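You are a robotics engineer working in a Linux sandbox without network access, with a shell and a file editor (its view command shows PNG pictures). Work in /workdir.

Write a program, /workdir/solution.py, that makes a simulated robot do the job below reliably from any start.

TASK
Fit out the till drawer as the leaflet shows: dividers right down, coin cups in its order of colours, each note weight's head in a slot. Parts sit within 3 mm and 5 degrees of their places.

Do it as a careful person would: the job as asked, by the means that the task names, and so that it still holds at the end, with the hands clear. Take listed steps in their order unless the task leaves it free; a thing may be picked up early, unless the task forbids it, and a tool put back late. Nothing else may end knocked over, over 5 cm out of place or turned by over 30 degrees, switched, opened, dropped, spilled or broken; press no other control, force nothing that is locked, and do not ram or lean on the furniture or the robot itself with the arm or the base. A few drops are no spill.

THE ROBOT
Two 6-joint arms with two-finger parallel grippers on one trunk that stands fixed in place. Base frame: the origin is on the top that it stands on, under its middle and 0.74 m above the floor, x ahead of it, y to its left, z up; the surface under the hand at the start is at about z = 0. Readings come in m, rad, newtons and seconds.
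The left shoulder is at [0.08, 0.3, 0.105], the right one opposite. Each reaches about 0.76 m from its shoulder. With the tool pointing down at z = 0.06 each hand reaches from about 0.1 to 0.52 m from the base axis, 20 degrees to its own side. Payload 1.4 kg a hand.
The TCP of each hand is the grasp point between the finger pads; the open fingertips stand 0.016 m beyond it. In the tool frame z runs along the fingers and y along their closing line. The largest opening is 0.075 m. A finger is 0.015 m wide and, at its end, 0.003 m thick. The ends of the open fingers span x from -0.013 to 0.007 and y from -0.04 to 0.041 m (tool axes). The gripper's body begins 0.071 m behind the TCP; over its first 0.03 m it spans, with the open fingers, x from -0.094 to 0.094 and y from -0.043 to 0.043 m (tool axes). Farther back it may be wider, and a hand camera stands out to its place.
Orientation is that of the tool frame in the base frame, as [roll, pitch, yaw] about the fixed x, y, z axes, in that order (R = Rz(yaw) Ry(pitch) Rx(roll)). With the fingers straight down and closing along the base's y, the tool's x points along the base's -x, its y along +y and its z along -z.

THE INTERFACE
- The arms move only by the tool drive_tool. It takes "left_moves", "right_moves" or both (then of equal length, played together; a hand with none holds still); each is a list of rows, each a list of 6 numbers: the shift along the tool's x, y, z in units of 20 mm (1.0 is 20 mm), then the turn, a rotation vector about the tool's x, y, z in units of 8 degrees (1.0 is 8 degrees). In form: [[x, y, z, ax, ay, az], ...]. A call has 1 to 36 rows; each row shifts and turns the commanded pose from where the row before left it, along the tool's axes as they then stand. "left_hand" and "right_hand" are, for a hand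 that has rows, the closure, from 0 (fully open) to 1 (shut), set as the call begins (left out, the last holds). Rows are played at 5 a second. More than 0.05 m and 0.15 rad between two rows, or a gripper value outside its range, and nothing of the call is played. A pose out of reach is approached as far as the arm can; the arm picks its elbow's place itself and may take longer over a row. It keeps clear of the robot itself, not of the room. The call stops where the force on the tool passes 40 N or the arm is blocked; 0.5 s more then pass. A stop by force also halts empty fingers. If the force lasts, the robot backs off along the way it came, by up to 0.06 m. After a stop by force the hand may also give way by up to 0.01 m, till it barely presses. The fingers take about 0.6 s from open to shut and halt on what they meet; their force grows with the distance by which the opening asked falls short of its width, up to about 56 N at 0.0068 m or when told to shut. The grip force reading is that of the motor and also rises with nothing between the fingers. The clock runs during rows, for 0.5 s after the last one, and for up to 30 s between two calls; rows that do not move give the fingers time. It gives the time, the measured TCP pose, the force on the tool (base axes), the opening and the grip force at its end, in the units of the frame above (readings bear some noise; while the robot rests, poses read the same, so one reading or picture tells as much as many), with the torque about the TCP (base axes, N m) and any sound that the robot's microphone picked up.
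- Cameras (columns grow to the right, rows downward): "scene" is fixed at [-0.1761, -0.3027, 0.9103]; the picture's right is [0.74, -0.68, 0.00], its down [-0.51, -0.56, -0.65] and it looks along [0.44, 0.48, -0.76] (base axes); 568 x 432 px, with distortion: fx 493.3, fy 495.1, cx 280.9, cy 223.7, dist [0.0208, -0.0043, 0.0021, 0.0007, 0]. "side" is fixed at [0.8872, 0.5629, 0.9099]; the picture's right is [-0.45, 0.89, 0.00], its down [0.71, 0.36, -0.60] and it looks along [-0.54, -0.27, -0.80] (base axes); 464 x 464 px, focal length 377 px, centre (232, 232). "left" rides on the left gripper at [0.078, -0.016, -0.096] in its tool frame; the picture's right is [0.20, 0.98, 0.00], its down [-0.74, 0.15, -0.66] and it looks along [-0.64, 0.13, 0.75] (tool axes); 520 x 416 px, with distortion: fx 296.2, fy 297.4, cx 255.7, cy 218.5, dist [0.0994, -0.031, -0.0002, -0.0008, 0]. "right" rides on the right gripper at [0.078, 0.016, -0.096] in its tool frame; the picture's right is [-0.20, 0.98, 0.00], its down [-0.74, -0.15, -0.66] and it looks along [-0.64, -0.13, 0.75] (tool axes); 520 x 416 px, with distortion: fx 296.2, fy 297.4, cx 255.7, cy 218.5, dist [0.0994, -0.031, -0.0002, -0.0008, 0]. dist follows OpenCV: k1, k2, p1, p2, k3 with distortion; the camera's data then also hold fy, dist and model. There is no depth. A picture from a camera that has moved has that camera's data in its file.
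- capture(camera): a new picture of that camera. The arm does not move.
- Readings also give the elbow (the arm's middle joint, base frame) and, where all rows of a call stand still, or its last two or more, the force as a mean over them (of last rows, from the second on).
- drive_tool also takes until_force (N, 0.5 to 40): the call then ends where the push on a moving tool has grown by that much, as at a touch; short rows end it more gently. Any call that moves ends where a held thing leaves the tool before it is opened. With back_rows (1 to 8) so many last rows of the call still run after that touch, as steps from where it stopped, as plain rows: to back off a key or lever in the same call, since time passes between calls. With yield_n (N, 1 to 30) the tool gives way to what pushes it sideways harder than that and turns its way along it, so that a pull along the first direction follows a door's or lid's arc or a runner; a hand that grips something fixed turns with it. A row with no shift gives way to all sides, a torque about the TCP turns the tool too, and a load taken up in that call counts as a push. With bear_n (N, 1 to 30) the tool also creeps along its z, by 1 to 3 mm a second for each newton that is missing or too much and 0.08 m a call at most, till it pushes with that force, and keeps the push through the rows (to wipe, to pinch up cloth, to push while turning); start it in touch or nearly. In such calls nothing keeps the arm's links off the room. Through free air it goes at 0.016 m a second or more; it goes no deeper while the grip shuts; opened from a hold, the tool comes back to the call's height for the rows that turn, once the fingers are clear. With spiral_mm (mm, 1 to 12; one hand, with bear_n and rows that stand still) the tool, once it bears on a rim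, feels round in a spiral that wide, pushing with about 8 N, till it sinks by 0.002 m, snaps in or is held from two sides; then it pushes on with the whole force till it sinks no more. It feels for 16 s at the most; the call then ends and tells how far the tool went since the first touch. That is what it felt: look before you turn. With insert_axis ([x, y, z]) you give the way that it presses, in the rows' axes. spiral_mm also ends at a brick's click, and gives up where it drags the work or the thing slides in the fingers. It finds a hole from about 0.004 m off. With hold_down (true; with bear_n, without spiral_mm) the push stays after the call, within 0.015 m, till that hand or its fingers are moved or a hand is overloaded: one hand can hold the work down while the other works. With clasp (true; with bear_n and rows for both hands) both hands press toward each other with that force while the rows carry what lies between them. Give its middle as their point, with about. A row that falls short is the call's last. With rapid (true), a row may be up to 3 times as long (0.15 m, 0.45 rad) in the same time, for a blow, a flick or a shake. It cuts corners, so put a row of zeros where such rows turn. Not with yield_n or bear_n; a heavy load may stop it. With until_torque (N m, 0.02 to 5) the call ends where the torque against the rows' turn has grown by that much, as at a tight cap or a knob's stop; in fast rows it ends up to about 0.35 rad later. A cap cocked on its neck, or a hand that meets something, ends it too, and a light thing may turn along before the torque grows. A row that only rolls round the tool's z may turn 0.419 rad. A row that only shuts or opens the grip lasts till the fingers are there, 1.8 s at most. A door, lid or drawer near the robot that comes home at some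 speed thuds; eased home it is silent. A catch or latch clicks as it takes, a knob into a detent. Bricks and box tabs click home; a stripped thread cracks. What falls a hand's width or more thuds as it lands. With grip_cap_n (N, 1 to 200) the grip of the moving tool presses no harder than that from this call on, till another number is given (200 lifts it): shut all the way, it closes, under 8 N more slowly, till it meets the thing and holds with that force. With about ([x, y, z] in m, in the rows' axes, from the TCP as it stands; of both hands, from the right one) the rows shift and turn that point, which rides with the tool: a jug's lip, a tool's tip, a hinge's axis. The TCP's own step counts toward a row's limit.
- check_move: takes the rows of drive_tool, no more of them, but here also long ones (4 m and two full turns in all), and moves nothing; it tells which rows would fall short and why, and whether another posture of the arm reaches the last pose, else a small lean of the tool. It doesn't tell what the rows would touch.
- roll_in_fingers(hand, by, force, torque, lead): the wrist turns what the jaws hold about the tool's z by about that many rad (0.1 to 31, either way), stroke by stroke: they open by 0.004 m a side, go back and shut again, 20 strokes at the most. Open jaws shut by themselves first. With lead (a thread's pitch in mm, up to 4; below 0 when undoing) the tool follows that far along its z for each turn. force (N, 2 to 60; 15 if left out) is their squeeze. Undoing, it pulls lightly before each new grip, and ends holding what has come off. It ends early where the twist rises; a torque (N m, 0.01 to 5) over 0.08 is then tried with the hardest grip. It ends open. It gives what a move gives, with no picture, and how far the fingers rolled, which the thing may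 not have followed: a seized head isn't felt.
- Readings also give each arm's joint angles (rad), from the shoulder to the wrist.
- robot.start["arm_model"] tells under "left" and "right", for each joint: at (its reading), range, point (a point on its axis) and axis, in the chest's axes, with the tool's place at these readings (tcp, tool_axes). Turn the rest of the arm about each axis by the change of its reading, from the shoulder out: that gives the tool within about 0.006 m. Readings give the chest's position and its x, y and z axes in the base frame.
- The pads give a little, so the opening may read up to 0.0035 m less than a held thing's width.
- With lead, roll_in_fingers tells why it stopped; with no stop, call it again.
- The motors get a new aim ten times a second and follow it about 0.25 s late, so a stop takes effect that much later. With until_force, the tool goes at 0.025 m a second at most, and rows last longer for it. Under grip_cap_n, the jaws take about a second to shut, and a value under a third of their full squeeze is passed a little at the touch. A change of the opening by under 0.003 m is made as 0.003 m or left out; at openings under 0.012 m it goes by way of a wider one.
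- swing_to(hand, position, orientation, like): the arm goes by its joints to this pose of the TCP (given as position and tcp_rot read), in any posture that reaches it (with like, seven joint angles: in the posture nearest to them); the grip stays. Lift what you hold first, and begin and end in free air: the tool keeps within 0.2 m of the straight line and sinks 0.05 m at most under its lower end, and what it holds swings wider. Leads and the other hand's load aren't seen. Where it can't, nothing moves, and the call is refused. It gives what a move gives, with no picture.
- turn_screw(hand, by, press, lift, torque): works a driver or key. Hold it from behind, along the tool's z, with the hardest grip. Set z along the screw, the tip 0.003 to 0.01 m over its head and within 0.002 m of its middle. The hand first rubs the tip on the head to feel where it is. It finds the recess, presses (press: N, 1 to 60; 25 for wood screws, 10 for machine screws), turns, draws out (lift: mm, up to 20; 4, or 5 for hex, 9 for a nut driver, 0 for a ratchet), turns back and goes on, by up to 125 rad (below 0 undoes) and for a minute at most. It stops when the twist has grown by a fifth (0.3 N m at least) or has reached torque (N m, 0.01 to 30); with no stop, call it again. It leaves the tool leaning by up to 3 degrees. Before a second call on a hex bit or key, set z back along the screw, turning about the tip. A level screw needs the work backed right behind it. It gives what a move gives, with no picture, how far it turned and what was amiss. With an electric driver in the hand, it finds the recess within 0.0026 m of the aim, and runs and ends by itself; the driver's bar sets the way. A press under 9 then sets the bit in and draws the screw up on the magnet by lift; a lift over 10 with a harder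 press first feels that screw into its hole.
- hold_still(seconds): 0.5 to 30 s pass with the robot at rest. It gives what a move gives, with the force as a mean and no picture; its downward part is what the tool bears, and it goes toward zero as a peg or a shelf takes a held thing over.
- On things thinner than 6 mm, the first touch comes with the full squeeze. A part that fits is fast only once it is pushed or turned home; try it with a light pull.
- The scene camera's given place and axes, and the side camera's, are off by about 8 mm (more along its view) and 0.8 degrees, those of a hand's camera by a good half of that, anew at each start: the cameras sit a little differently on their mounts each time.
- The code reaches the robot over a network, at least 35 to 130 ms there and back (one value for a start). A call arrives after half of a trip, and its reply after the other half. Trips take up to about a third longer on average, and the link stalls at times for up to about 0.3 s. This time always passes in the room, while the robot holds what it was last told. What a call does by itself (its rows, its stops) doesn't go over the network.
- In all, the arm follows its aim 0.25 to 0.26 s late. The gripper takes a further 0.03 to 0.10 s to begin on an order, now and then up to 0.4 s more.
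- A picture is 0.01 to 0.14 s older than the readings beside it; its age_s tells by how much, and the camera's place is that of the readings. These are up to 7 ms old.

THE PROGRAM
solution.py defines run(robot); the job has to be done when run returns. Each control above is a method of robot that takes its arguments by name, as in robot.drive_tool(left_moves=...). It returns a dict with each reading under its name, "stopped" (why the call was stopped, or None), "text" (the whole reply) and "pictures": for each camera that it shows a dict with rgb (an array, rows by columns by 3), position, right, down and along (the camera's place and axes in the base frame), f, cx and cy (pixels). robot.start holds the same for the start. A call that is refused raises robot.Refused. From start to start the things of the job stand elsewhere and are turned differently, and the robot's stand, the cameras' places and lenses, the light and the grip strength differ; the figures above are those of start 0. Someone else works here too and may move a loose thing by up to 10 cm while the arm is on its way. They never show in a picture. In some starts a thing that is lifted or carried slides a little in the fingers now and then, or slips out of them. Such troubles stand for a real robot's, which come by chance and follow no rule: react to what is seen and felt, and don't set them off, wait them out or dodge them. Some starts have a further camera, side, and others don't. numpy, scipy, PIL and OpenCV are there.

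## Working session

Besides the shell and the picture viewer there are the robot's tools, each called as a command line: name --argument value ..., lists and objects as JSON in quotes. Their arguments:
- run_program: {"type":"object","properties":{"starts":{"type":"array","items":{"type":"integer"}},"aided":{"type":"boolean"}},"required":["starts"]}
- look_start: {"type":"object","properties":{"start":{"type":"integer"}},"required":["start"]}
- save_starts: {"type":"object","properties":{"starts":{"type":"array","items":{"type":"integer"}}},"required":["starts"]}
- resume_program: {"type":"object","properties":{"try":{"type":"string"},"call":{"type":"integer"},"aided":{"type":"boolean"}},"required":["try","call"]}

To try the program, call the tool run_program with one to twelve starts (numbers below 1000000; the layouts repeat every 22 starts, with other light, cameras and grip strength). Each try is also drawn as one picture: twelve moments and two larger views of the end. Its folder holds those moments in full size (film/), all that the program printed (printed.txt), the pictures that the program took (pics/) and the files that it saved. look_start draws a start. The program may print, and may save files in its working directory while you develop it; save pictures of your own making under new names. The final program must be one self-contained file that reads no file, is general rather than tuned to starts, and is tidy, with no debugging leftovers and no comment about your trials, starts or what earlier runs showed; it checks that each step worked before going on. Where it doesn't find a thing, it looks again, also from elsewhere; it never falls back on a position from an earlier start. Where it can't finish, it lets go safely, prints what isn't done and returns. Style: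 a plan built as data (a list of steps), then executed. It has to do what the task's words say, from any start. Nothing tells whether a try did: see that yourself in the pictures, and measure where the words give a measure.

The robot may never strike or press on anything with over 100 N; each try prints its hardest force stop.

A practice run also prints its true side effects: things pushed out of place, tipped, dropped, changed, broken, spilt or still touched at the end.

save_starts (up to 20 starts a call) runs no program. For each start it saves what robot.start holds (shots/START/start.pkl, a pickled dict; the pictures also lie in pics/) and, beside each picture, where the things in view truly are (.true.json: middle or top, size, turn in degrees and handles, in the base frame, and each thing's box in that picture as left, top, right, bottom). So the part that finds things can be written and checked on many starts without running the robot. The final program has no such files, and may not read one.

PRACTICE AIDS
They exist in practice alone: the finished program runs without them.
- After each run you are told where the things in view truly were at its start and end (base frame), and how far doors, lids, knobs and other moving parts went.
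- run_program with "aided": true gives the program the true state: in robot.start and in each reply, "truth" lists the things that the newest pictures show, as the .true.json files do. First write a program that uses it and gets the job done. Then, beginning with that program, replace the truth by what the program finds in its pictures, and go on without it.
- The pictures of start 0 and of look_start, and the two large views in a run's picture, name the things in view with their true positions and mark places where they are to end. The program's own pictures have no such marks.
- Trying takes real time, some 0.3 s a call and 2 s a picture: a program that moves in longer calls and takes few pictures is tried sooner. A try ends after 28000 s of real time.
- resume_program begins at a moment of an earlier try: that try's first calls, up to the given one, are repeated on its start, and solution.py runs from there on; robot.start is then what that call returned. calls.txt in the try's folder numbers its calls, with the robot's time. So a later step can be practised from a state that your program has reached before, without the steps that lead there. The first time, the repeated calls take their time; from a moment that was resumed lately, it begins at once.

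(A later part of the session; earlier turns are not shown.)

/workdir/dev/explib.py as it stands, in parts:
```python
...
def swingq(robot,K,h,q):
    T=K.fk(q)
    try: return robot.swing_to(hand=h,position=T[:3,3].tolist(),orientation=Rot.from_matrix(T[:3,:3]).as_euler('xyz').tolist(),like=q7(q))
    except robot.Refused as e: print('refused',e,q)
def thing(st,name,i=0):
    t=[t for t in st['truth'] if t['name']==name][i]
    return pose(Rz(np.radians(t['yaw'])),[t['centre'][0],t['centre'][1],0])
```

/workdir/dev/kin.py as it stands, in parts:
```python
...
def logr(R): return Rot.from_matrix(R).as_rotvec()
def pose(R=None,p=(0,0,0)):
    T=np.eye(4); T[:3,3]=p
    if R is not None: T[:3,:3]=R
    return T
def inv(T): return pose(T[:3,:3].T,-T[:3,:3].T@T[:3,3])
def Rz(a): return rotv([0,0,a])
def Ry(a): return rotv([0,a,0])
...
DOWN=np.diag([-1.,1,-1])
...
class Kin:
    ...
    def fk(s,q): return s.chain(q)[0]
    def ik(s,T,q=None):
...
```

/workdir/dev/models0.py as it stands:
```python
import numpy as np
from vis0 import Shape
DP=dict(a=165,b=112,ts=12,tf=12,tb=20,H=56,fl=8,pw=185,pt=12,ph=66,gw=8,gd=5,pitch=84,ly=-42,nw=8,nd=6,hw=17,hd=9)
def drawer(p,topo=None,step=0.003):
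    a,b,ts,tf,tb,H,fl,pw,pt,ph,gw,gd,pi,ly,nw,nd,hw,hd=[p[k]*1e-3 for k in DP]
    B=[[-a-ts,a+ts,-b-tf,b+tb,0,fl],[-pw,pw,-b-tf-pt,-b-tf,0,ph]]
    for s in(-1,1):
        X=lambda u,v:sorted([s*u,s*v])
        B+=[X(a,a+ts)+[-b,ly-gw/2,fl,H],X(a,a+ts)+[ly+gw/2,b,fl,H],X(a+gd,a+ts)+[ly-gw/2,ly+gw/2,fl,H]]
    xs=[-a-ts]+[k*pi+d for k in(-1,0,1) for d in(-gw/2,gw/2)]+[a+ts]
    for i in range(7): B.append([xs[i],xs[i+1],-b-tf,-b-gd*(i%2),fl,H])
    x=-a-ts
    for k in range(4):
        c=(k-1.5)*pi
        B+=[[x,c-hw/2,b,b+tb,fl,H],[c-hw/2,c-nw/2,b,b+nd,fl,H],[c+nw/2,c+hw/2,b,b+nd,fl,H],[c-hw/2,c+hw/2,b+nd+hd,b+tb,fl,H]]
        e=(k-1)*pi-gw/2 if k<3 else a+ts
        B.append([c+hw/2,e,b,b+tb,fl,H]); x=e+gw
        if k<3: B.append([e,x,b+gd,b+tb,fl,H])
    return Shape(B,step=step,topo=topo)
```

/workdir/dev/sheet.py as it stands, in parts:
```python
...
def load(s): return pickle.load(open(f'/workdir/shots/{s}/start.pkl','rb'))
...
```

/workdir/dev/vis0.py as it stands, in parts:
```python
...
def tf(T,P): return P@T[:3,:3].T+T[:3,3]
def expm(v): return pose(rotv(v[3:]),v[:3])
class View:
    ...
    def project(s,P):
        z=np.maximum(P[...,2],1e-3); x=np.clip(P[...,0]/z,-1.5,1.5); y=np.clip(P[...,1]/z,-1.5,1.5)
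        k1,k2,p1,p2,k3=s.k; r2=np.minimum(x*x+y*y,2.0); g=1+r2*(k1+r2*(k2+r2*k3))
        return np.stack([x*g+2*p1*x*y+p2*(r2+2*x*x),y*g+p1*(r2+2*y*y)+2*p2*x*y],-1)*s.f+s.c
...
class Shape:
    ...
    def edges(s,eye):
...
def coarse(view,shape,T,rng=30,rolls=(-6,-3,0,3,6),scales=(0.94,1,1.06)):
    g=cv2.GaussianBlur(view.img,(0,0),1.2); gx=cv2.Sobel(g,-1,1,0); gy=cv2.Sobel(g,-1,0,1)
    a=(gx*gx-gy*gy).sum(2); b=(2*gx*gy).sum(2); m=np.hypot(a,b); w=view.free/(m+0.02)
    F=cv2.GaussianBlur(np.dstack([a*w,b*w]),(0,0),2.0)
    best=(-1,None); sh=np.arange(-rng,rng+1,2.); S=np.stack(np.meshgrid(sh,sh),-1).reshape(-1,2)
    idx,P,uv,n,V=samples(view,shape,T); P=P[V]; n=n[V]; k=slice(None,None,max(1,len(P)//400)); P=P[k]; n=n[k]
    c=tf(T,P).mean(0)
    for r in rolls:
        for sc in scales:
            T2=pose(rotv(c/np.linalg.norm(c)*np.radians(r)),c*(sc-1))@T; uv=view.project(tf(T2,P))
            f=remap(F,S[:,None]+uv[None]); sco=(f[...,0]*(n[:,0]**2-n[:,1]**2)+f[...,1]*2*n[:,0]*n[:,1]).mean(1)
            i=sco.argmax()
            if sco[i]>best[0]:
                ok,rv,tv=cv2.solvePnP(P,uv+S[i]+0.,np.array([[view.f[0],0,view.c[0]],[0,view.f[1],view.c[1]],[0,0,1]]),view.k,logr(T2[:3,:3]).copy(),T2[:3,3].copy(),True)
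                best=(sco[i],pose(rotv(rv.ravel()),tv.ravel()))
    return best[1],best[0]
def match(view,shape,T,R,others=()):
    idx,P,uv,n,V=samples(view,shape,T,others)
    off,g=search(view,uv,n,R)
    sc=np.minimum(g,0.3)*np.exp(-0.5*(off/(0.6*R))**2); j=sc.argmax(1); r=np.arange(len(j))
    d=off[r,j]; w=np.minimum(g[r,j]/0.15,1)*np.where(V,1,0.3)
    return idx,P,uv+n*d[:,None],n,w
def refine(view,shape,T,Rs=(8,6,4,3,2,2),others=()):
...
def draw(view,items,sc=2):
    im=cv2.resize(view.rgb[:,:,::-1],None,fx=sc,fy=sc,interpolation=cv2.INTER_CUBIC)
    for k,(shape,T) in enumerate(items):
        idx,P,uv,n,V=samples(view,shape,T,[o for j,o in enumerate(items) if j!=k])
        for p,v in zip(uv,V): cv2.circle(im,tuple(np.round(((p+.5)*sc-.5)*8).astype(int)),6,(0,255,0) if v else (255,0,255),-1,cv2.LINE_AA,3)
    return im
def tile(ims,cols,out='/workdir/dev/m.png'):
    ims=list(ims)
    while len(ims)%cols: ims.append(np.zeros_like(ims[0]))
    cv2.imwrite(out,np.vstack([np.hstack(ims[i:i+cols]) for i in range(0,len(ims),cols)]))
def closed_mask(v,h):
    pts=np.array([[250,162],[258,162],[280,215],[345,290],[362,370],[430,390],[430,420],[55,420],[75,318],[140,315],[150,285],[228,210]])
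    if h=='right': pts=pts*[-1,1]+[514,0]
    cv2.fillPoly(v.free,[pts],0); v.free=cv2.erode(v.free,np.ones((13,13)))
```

View /workdir/dev/m.png

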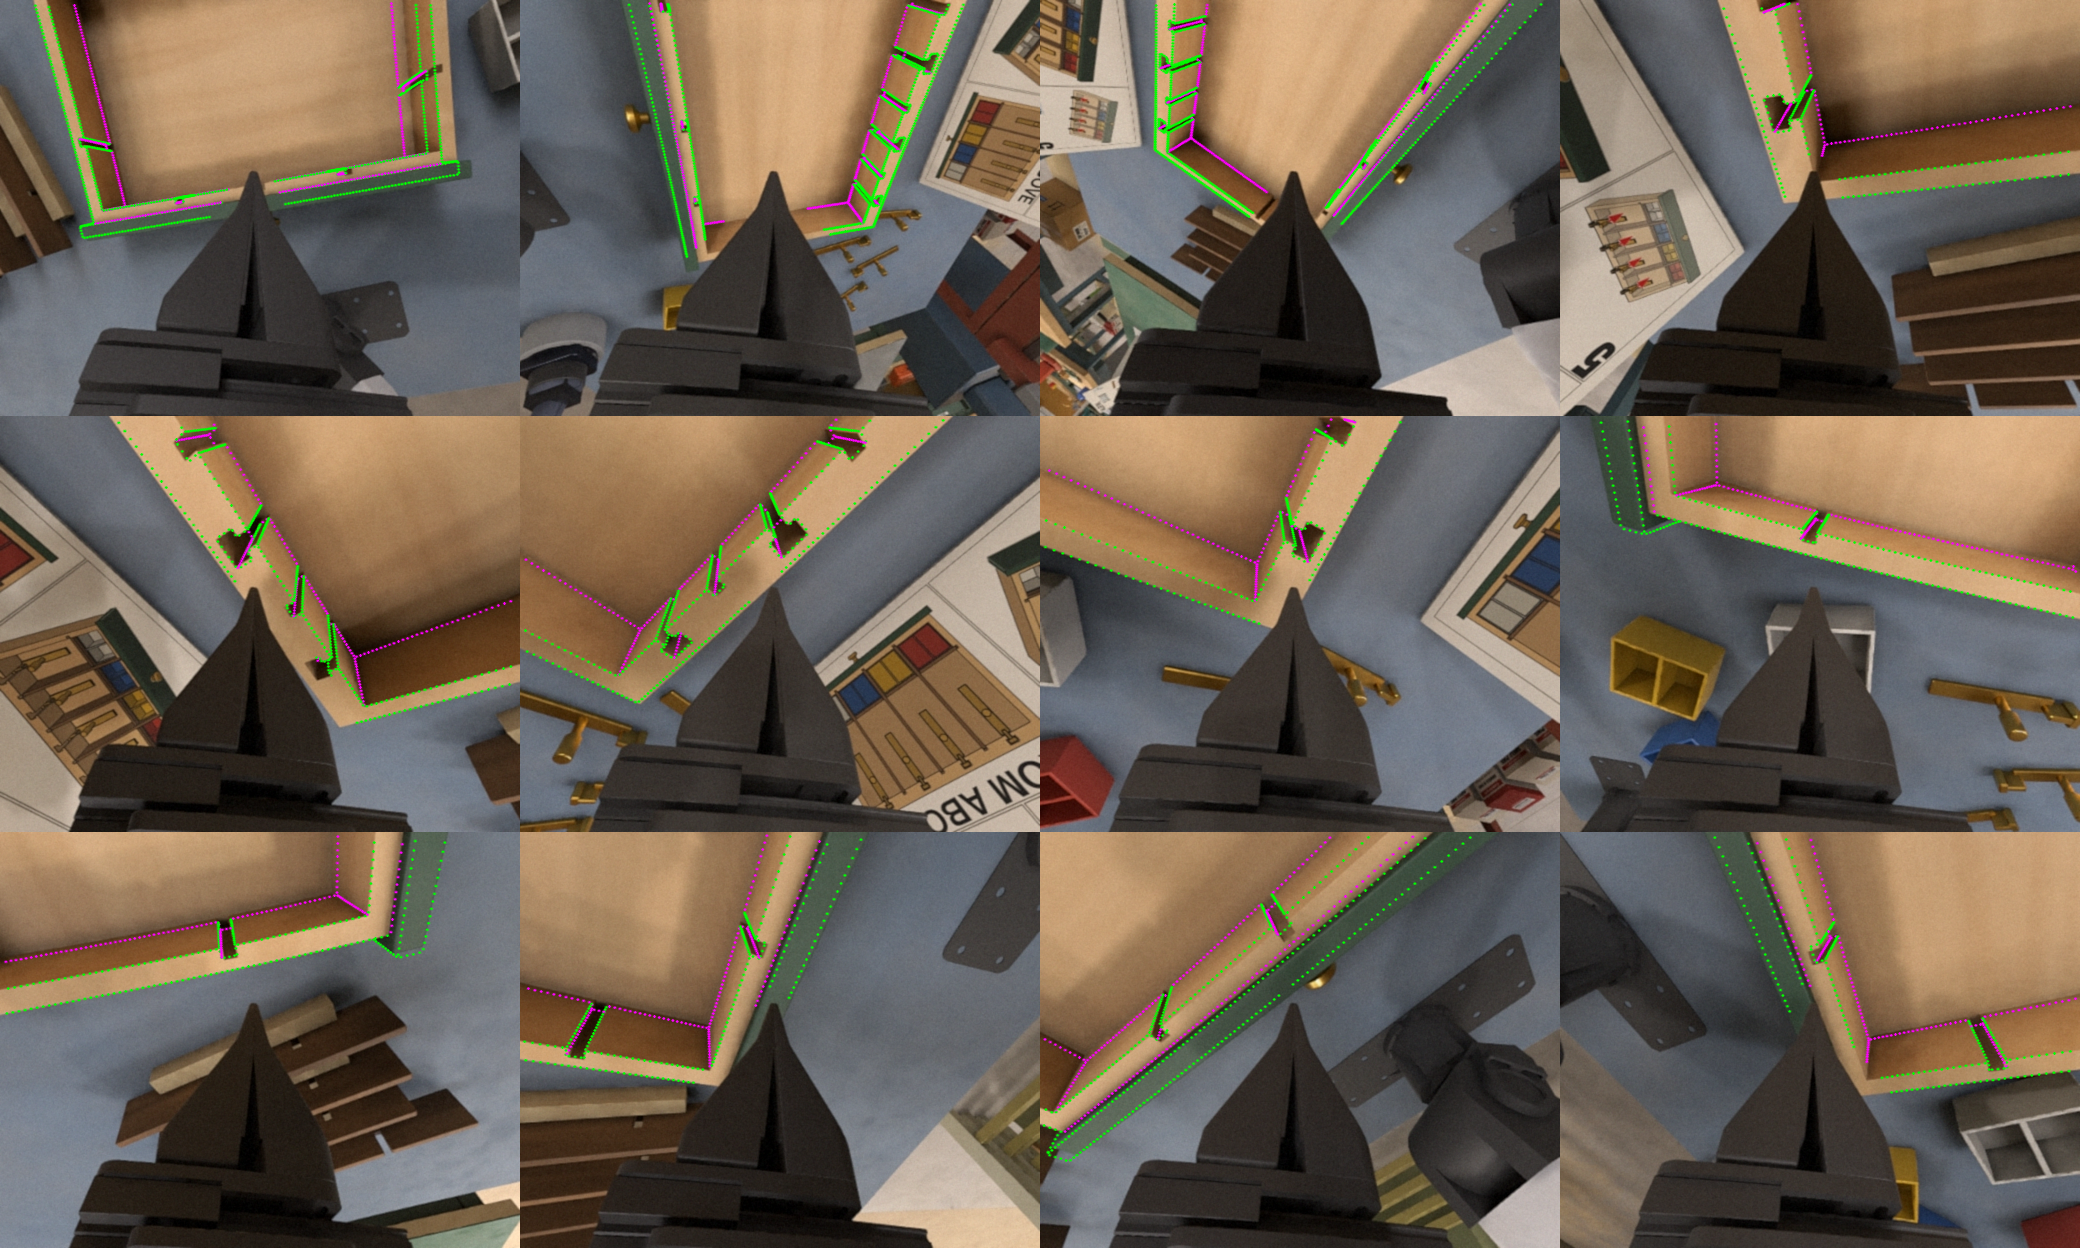

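```bash
cd /workdir/dev; cat > ba.py <<'E'
from vis0 import *
def bundle(views,Ts,build,p,free,Rs,prior=None,verbose=True):
    p=dict(p); Ts=list(Ts); nf=len(free)
    for R in Rs:
        sh=build(p); var=[build({**p,k:p[k]+0.01},sh) for k in free]
        N=nf+6*len(views); H=np.zeros((N,N)); g=np.zeros(N); tot=[]
        for i,(v,T) in enumerate(zip(views,Ts)):
            idx,P,tgt,n,w=match(v,sh,T,R); eye=inv(T)[:3,3]
            Q=tf(T,P); uv=v.project(Q); r=((tgt-uv)*n).sum(1)
            G=np.stack([((v.project(Q+1e-5*e)-uv)*n).sum(1)*1e5 for e in np.eye(3)],1)
            J=np.zeros((len(r),N)); J[:,nf+6*i:nf+6*i+6]=np.c_[G,np.cross(Q,G)]
            for k,s2 in enumerate(var): J[:,k]=(((s2.edges(eye)[0][idx]-P)@T[:3,:3].T)*G).sum(1)*100
            ww=w/(1+(r/(0.3*R))**2)**2; H+=J.T@(J*ww[:,None]); g+=J.T@(ww*r); tot.append((ww>0.3).mean())
        H+=np.diag([0.3]*nf+([1e3]*3+[1e2]*3)*len(views)); dx=np.linalg.solve(H,g)
        for k,d in zip(free,dx): p[k]+=d
        Ts=[expm(dx[nf+6*i:nf+6*i+6])@T for i,T in enumerate(Ts)]
    sd=np.sqrt(np.diag(np.linalg.inv(H))[:nf])*0.3
    print(' '.join(f'{k}={p[k]:.2f}({s:.2f})' for k,s in zip(free,sd)),'\n inl',np.round(tot,2))
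    return p,Ts
E
cat > fit2.py <<'E'
from ba import *; from models0 import *
st,log=pickle.load(open('/workdir/runs/005_start0/log.pkl','rb'))
W=pose(Rz(np.radians(-95)),[0.343,0.311,0])@pose(None,[0,0.013,0])
p=dict(DP,ts=14,tf=14,tb=22,pt=14,H=54,ph=66,ly=-44,a=164,b=111)
V=[]
for i in range(12):
    v=View(log[i]['pic']); closed_mask(v,'left'); V.append(v)
for rep in range(3):
    sh=drawer(p); Ts=[refine(v,sh,coarse(v,sh,inv(v.T)@W,40)[0],(12,10,8,6,4,3))[0] for v in V]
    p,Ts=bundle(V,Ts,drawer,p,[k for k in DP if k not in('pw',)],[8,8,6,6,4,4,3,3,2,2,2,1.5,1.5])
for v,T in zip(V,Ts):
    C=W@inv(T); print(1000*(C[:3,3]-v.T[:3,3]),np.degrees(logr(C[:3,:3]@v.T[:3,:3].T)))
sh=drawer(p)
tile([draw(V[i],[(sh,Ts[i])],2)[:520] for i in (0,1,3,5,7,10)],2); pickle.dump((p,Ts),open('/workdir/dev/p1.pkl','wb'))
E
time python3 fit2.py
```

```text
a=165.96(0.06) b=112.70(0.06) ts=12.03(0.02) tf=11.55(0.02) tb=21.97(0.02) H=57.91(0.32) fl=5.55(0.32) pt=15.93(0.03) ph=64.36(0.32) gw=6.87(0.02) gd=6.21(0.03) pitch=84.41(0.04) ly=-43.37(0.06) nw=7.35(0.03) nd=5.93(0.04) hw=15.44(0.05) hd=9.52(0.05) 
 inl [0.55 0.67 0.55 0.58 0.56 0.57 0.44 0.59 0.5  0.47 0.2  0.28]
a=165.83(0.05) b=112.54(0.06) ts=12.02(0.02) tf=11.83(0.02) tb=21.96(0.02) H=57.88(0.32) fl=5.75(0.32) pt=15.77(0.02) ph=64.19(0.32) gw=6.87(0.02) gd=6.26(0.03) pitch=84.34(0.03) ly=-43.20(0.07) nw=7.35(0.03) nd=5.93(0.04) hw=15.43(0.05) hd=9.51(0.05) 
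 inl [0.42 0.66 0.5  0.58 0.57 0.57 0.44 0.57 0.51 0.52 0.45 0.45]
a=165.83(0.05) b=112.54(0.06) ts=12.02(0.02) tf=11.83(0.02) tb=21.96(0.02) H=57.88(0.32) fl=5.75(0.32) pt=15.77(0.02) ph=64.19(0.32) gw=6.87(0.02) gd=6.26(0.03) pitch=84.34(0.03) ly=-43.20(0.07) nw=7.35(0.03) nd=5.93(0.04) hw=15.43(0.05) hd=9.51(0.05) 
 inl [0.42 0.66 0.5  0.58 0.57 0.57 0.44 0.57 0.51 0.52 0.45 0.45]
[ -1.0501 -28.5366   1.4457] [ 4.0734  1.9948 -0.0772]
[ 3.8831 -3.0257  2.2197] [ 0.9716  2.6586 -0.6282]
[-3.5505 -3.8089 -9.6811] [ 3.172   1.8093 -0.254 ]
[-0.8529 -4.3526  0.4831] [ 1.3475  2.4233 -0.7486]
[ 0.5418 -2.9383  0.7791] [ 1.5723  1.9491 -1.2204]
[ 8.5602 -0.6668  6.4801] [ 1.726   1.7421 -1.435 ]
[ 9.857  -1.868   6.5309] [ 2.1938  1.4485 -1.522 ]
[12.6446  0.0921  6.3668] [ 2.1572  0.4188 -1.3619]
[-0.569  -5.7742  4.2913] [ 0.6366  1.7699 -1.5026]
[-0.3456 -9.5459  0.8475] [ 0.4853  2.2008 -1.8876]
[ 1.0058 -9.788  -2.1591] [ 0.7562  2.5321 -1.5668]
[12.0065 -2.7487  5.1199] [ 2.262   0.7854 -1.2188]
real	0m21.950s
user	0m29.234s
sys	0m0.729s
```

View /workdir/dev/m.png

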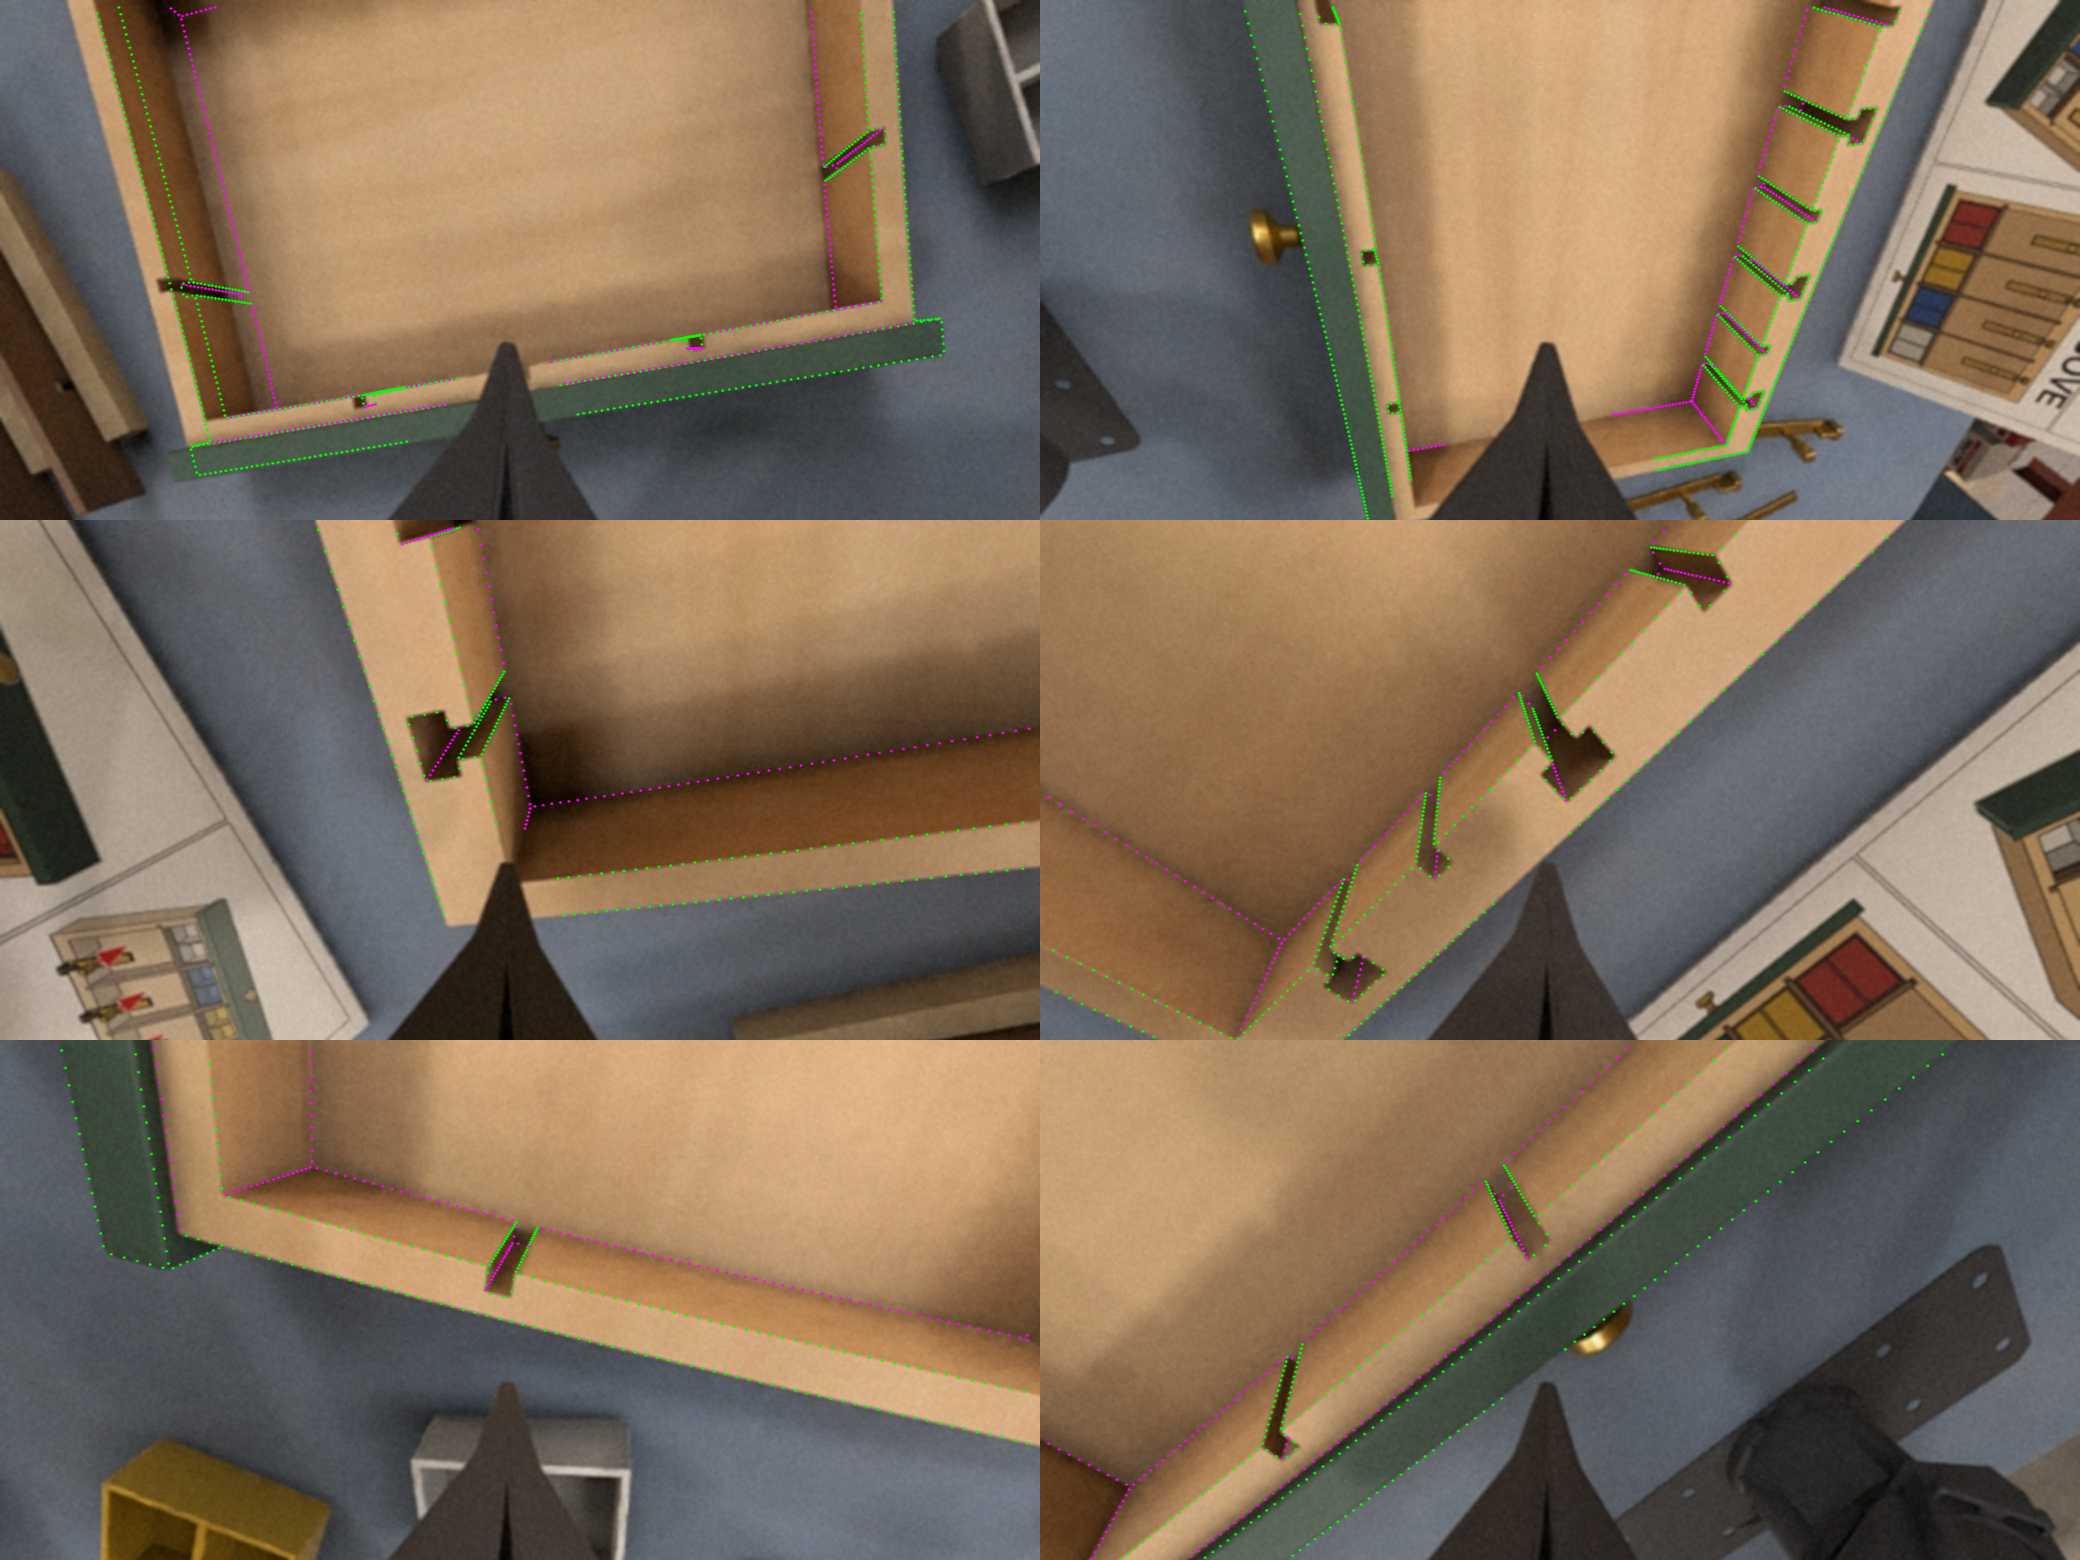

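```bash
cd /workdir/dev; cat >> models0.py <<'E'
DP.update(a=165,b=112,ts=12,tf=12,tb=22,H=60,fl=8,pw=185,pt=16,ph=66,gw=7,gd=6,pitch=84,ly=-43,nw=7.4,nd=6,hw=15.4,hd=9.5)
RP=dict(rx=95,ry=80,rh=18,sw=8,sp=50,t=6,h=46,ll=169,sl=116,lnw=8,lnd=23,snw=8,snd=23,lp=84,sn=-43,o0=0,o1=0,o2=0,o3=0)
def rack(p,topo=None,step=0.003):
    q={k:v*1e-3 for k,v in p.items()}; globals().update(q)
    B=[[-rx,rx,-ry,ry,0,0.006]]; xs=[-rx]+[(k-1.5)*sp+d for k in range(4) for d in(-sw/2,sw/2)]+[rx]
    for i in range(5): B.append([xs[2*i],xs[2*i+1],-ry,ry,0.006,rh])
    z0=0.006; X=[-1.5*sp-t/2,-1.5*sp+t/2]
    B.append(X+[o0-ll,o0+ll,z0,z0+h-lnd]); ys=[-ll]+[k*lp+d for k in(-1,0,1) for d in(-lnw/2,lnw/2)]+[ll]
    for i in range(4): B.append(X+[o0+ys[2*i],o0+ys[2*i+1],z0+h-lnd,z0+h])
    for k,o in zip((1,2,3),(o1,o2,o3)):
        X=[(k-1.5)*sp-t/2,(k-1.5)*sp+t/2]
        B+=[X+[o-sl,o+sl,z0+snd,z0+h],X+[o-sl,o+sn-snw/2,z0,z0+snd],X+[o+sn+snw/2,o+sl,z0,z0+snd]]
    return Shape(B,step=step,topo=topo)
CP=dict(cx=38,cy=32,ch=38,cw=3,cp=3,cf=3)
def cup(p,topo=None,step=0.002):
    globals().update({k:v*1e-3 for k,v in p.items()})
    return Shape([[-cx,cx,-cy,cy,0,cf],[-cx,cx,-cy,-cy+cw,cf,ch],[-cx,cx,cy-cw,cy,cf,ch],[-cx,-cx+cw,-cy+cw,cy-cw,cf,ch],[cx-cw,cx,-cy+cw,cy-cw,cf,ch],[-cp/2,cp/2,-cy+cw,cy-cw,cf,ch]],step=step,topo=topo)
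WP=dict(w=8,y0=-55,y1=40,th=4,n0=32,n1=49,wn=2,hn=16,wh=6,y2=55,hh=16,ky=10,r1=3.5,r2=6,z1=22,z2=42)
def weight(p,topo=None,step=0.0015):
    globals().update({k:v*1e-3 for k,v in p.items()})
    return Shape([[-w,w,y0,y1,0,th],[-wn,wn,n0,y1,th,hn],[-wn,wn,y1,n1,0,hn],[-wh,wh,n1,y2,0,hh]],[[0,ky,r1,th,z1],[0,ky,r2,z1,z2]],step=step,topo=topo)
E
cat > fit3.py <<'E'
from ba import *; from models0 import *
st,log=pickle.load(open('/workdir/runs/005_start0/log.pkl','rb'))
ims=[]
def go(W,ids,build,p,free,crop,rng=40):
    V=[]
    for i in ids:
        v=View(log[i]['pic']); closed_mask(v,log[i]['h']); V.append(v)
    for rep in range(2):
        sh=build(p); Ts=[refine(v,sh,coarse(v,sh,inv(v.T)@W,rng,scales=(0.94,.97,1,1.03,1.06))[0],(6,4,3))[0] for v in V]
        p,Ts=bundle(V,Ts,build,p,free,[6,6,4,4,3,3,2,2,2,1.5,1.5])
    for v,T in zip(V,Ts):
        C=W@inv(T); print(1000*(C[:3,3]-v.T[:3,3]),np.degrees(logr(C[:3,:3]@v.T[:3,:3].T)))
        ims.append(draw(v,[(build(p),T)],crop[0])[:crop[1],crop[2]:crop[2]+640])
go(pose(Rz(np.radians(-81)),[0.332,0.662,0]),[12,14,15,16,13,8],rack,RP,[k for k in RP if k not in('sl','lp')],(1.3,330,10))
ims=ims[:3]
go(pose(Rz(np.radians(120)),[0.337,-0.126,0]),[22,23,24],cup,CP,['cy','ch','cw','cp'],(2,330,200))
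go(pose(Rz(np.radians(-53)),[0.498,-0.171,0]),[17,18,19,20,21],weight,WP,[k for k in WP if k not in('y0','y2')],(2,330,200))
tile(ims,3)
E
time python3 fit3.py
```

```text
Traceback (most recent call last):
  File "/workdir/dev/fit3.py", line 14, in <module>
    go(pose(Rz(np.radians(-81)),[0.332,0.662,0]),[12,14,15,16,13,8],rack,RP,[k for k in RP if k not in('sl','lp')],(1.3,330,10))
    ~~^^^^^^^^^^^^^^^^^^^^^^^^^^^^^^^^^^^^^^^^^^^^^^^^^^^^^^^^^^^^^^^^^^^^^^^^^^^^^^^^^^^^^^^^^^^^^^^^^^^^^^^^^^^^^^^^^^^^^^^^^^
  File "/workdir/dev/fit3.py", line 9, in go
    sh=build(p); Ts=[refine(v,sh,coarse(v,sh,inv(v.T)@W,rng,scales=(0.94,.97,1,1.03,1.06))[0],(6,4,3))[0] for v in V]
                                 ~~~~~~^^^^^^^^^^^^^^^^^^^^^^^^^^^^^^^^^^^^^^^^^^^^^^^^^^^
  File "/workdir/dev/vis0.py", line 93, in coarse
    ok,rv,tv=cv2.solvePnP(P,uv+S[i]+0.,np.array([[view.f[0],0,view.c[0]],[0,view.f[1],view.c[1]],[0,0,1]]),view.k,logr(T2[:3,:3]).copy(),T2[:3,3].copy(),True)
             ~~~~~~~~~~~~^^^^^^^^^^^^^^^^^^^^^^^^^^^^^^^^^^^^^^^^^^^^^^^^^^^^^^^^^^^^^^^^^^^^^^^^^^^^^^^^^^^^^^^^^^^^^^^^^^^^^^^^^^^^^^^^^^^^^^^^^^^^^^^^^^^^^
cv2.error: OpenCV(4.12.0) /io/opencv/modules/calib3d/src/solvepnp.cpp:835: error: (-215:Assertion failed) ( (npoints >= 4) || (npoints == 3 && flags == SOLVEPNP_ITERATIVE && useExtrinsicGuess) || (npoints >= 3 && flags == SOLVEPNP_SQPNP) ) && npoints == std::max(ipoints.checkVector(2, CV_32F), ipoints.checkVector(2, CV_64F)) in function 'solvePnPGeneric'


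real	0m0.596s
user	0m0.635s
sys	0m0.119s
```

View /workdir/dev/m.png

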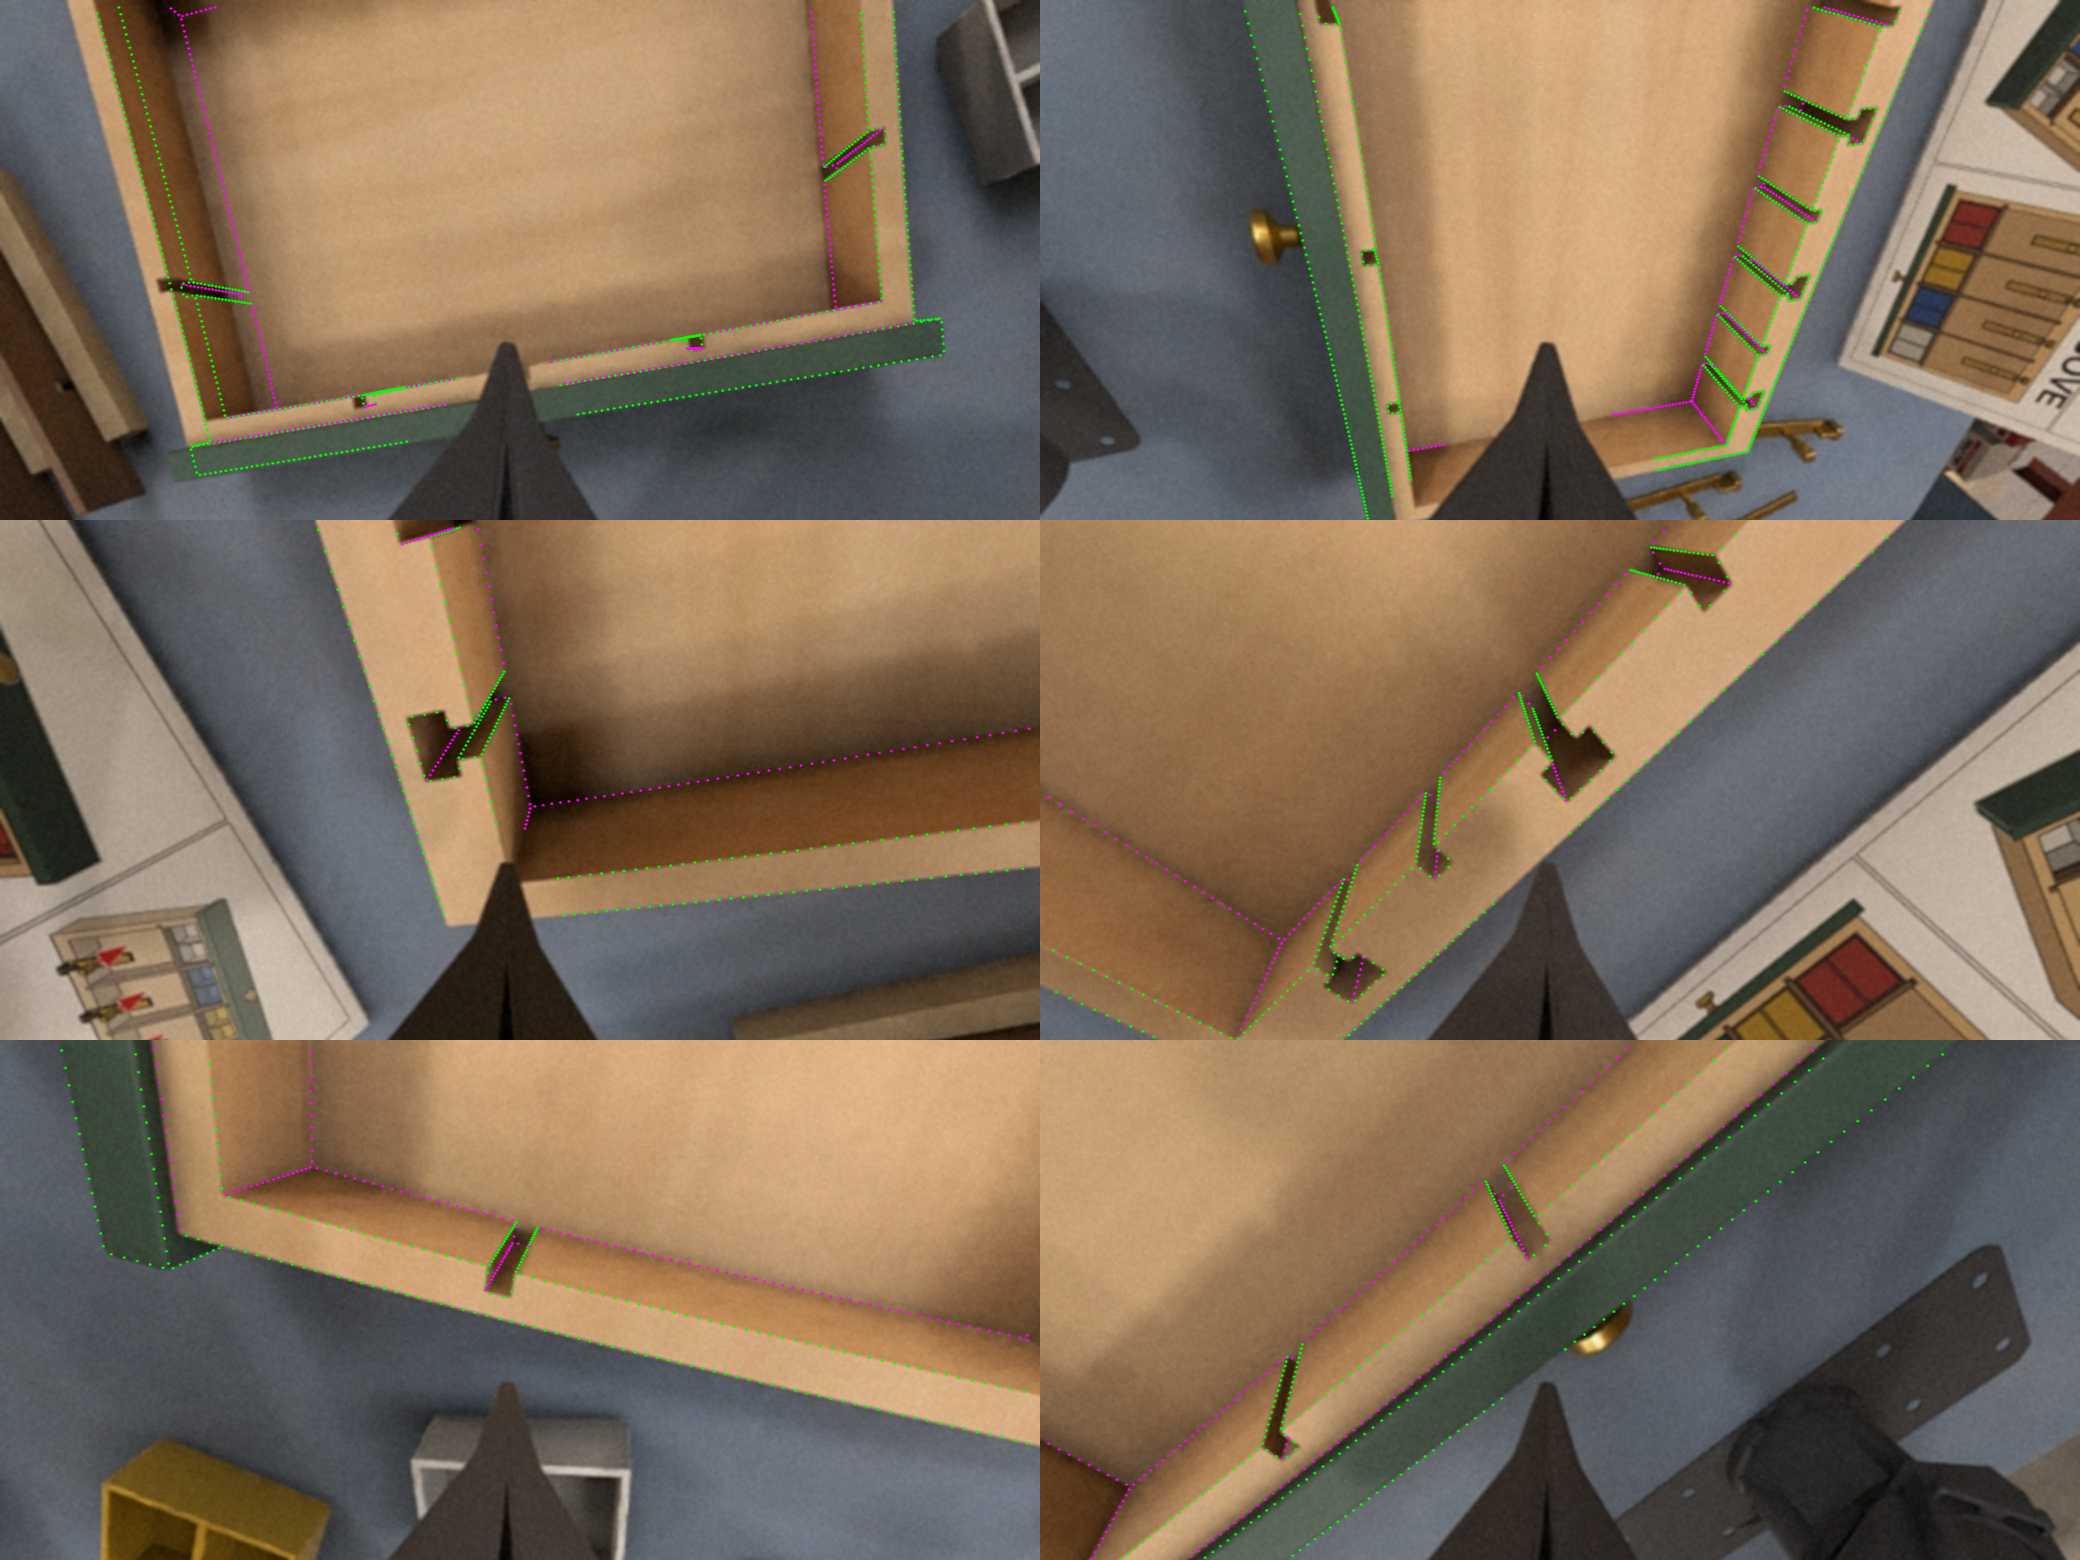

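```bash
cd /workdir/dev; sed -i 's/P=P\[k\]; n=n\[k\]/P=P[k].copy(); n=n[k]/' vis0.py; sed -i 's/^from ba import \*; from models0 import \*/from ba import *; from models0 import rack,cup,weight,RP,CP,WP/' fit3.py; time python3 fit3.py 2>&1 | tail -50
```

```text
rx=95.78(0.04) ry=80.43(0.03) rh=17.46(0.03) sw=8.20(0.03) sp=50.27(0.02) t=6.00(0.01) h=45.25(0.03) ll=169.07(0.05) lnw=7.58(0.06) lnd=23.81(0.12) snw=6.98(0.09) snd=23.38(0.08) sn=-43.06(0.05) o0=-0.42(0.05) o1=-0.39(0.05) o2=-0.30(0.05) o3=-0.22(0.04) 
 inl [0.79 0.69 0.62 0.72 0.76 0.78]
rx=95.73(0.03) ry=80.44(0.03) rh=17.49(0.03) sw=8.19(0.03) sp=50.26(0.02) t=5.98(0.01) h=45.28(0.03) ll=169.05(0.05) lnw=7.69(0.05) lnd=23.79(0.10) snw=7.04(0.09) snd=23.41(0.08) sn=-43.08(0.05) o0=-0.44(0.04) o1=-0.40(0.04) o2=-0.30(0.04) o3=-0.21(0.04) 
 inl [0.79 0.68 0.75 0.73 0.77 0.78]
[  3.9821 -11.014    0.5563] [-1.1984  2.1971 -0.4394]
[ -0.7679 -11.7834   1.3741] [ 0.0072  2.9945 -0.678 ]
[ 2.5814 -6.8187  3.9855] [-1.313   1.8756 -0.7487]
[ 6.3036 -2.8517  8.5756] [-1.6023  1.9373 -1.03  ]
[ 1.9861 -8.3869  6.8765] [ 0.5197  2.9514 -1.2553]
[ 1.8201 -6.0549  6.1846] [ 0.2361  1.9459 -1.3189]
cy=32.06(0.02) ch=36.03(0.08) cw=2.64(0.02) cp=3.80(0.03) 
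 inl [0.6  0.62 0.46]
cy=32.06(0.02) ch=36.03(0.08) cw=2.64(0.02) cp=3.80(0.03) 
 inl [0.6  0.62 0.46]
[ 2.7687 -5.7329 -1.6454] [-0.9345  0.9961 -0.8509]
[ 0.0735 -1.1037  0.4903] [-1.2803  1.3832 -0.7389]
[ 3.12   -6.6028 -0.8927] [ 0.3073  0.3118 -0.4745]
w=7.75(0.02) y1=38.67(0.08) th=3.43(0.05) n0=33.03(0.06) n1=48.51(0.06) wn=2.11(0.03) hn=15.89(0.10) wh=5.96(0.05) hh=15.75(0.11) ky=11.87(0.11) r1=3.85(0.06) r2=6.41(0.04) z1=22.00(0.55) z2=45.66(0.24) 
 inl [0.49 0.57 0.34 0.55 0.44]
w=7.45(0.02) y1=39.60(0.09) th=3.05(0.03) n0=33.02(0.06) n1=48.55(0.06) wn=2.04(0.03) hn=15.56(0.08) wh=6.57(0.05) hh=16.34(0.10) ky=11.09(0.11) r1=5.29(0.06) r2=6.24(0.04) z1=22.00(0.55) z2=44.02(0.21) 
 inl [0.4  0.55 0.7  0.6  0.51]
[ -3.3985 -14.1216   3.6803] [ 5.4067 -1.5311  1.7494]
[-20.9561  -0.1827  -7.7319] [ 1.3725 -3.0451 -4.1742]
[-11.3016  -0.4362  -4.1207] [-1.909  -2.5011 -0.2225]
[-1.6006  2.8295  3.358 ] [-1.7149 -0.0227 -1.7852]
[-19.4956   5.7457  14.4704] [-4.5391 -3.5699 -3.5766]
real	0m17.051s
user	0m20.407s
sys	0m0.672s
```

```bash
cd /workdir; cat >> dev/explib.py <<'E'
def row(A,B):
    D=inv(A)@B
    return np.r_[D[:3,3]/0.02,np.degrees(logr(D[:3,:3]))/8].tolist()
def slim(r): return {k:v for k,v in r.items() if k not in('truth','pictures')}
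E
cat > dev/exp3.py <<'E'
def run(robot):
    st=robot.start; h='left'; K=Kin(st,h); log=[]
    robot.drive_tool(left_moves=[[0,0,-.5,0,0,0]]*2,left_hand=1.0)
    D=thing(st,'till drawer')
    T=pose(Ry(-0.12)@DOWN,D[:3,3]+[-0.03,0.06,0.14]); q0,e=K.ik(T); print(q0,e)
    swingq(robot,K,h,q0); Tc=K.fk(q0)
    def go(q,tag,n=1):
        nonlocal Tc
        T=K.fk(q); r=robot.drive_tool(left_moves=[row(Tc,T)]+[[0]*6]*n); Tc=T
        p=robot.capture(camera=h)
        log.append(dict(tag=tag,h=h,qc=q.copy(),r=slim(r),pic=p['pictures'][h]))
    go(q0,'0',2)
    for j,s in enumerate([0.004,0.004,0.005,0.012,0.012,0.012]):
        q=q0.copy()
        for d in [1]*9+[-1]*18+[1]*9:
            q[j]+=d*s; go(q,j)
    pickle.dump((st,log),open('log.pkl','wb'))
E
cat dev/kin.py dev/explib.py dev/exp3.py > solution.py
```

```text
(no output)
```

run_program --starts '[0]' --aided true

```text
start 0: the program ran to its end; ended at 251 s after 436 calls; force stops 0; side effects: none; picture: runs/006_start0/film.png
truly, at the start (base frame, m): till drawer middle [0.343, 0.311, 0.033], turned -95.0 degrees; long divider middle [0.321, 0.736, 0.029], turned 9.0 degrees; short divider middle [0.329, 0.687, 0.029], turned 9.0 degrees; short divider middle [0.336, 0.637, 0.029], turned 9.0 degrees; short divider middle [0.344, 0.588, 0.029], turned 9.0 degrees; coin cup middle [0.337, -0.126, 0.019], turned 120.0 degrees; coin cup middle [0.177, -0.001, 0.019], turned -17.0 degrees; coin cup middle [0.186, -0.118, 0.019], turned -144.0 degrees; coin cup middle [0.311, 0.048, 0.019], turned 8.0 degrees; note weight middle [0.556, 0.067, 0.021], turned -103.0 degrees; note weight middle [0.462, 0.019, 0.021], turned -89.0 degrees; note weight middle [0.551, -0.062,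 0.021], turned 110.0 degrees; note weight middle [0.498, -0.171, 0.021], turned -53.0 degrees; till drawer leaflet middle [0.685, 0.342, 0.133], turned -90.0 degrees; divider rack middle [0.332, 0.662, 0.009], turned -81.0 degrees
truly, at the end (base frame, m): till drawer middle [0.343, 0.311, 0.033], turned -95.0 degrees; long divider middle [0.321, 0.736, 0.029], turned 9.0 degrees; short divider middle [0.329, 0.687, 0.029], turned 9.0 degrees; short divider middle [0.336, 0.637, 0.029], turned 9.0 degrees; short divider middle [0.344, 0.588, 0.029], turned 9.0 degrees; coin cup middle [0.337, -0.126, 0.019], turned 120.0 degrees; coin cup middle [0.177, -0.001, 0.019], turned -17.0 degrees; coin cup middle [0.186, -0.118, 0.019], turned -144.0 degrees; coin cup middle [0.311, 0.048, 0.019], turned 8.0 degrees; note weight middle [0.556, 0.067, 0.021], turned -103.0 degrees; note weight middle [0.462, 0.019, 0.021], turned -89.0 degrees; note weight middle [0.551, -0.062, 0.021], turned 110.0 degrees; note weight middle [0.498, -0.171, 0.021], turned -53.0 degrees; divider rack middle [0.332, 0.662, 0.009], turned -81.0 degrees; till drawer leaflet middle [0.685, 0.342, 0.133], turned -90.0 degrees
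[-0.2504  0.02    1.7313  1.2739  1.5412 -0.2487] 1.9796202836829615e-07
```

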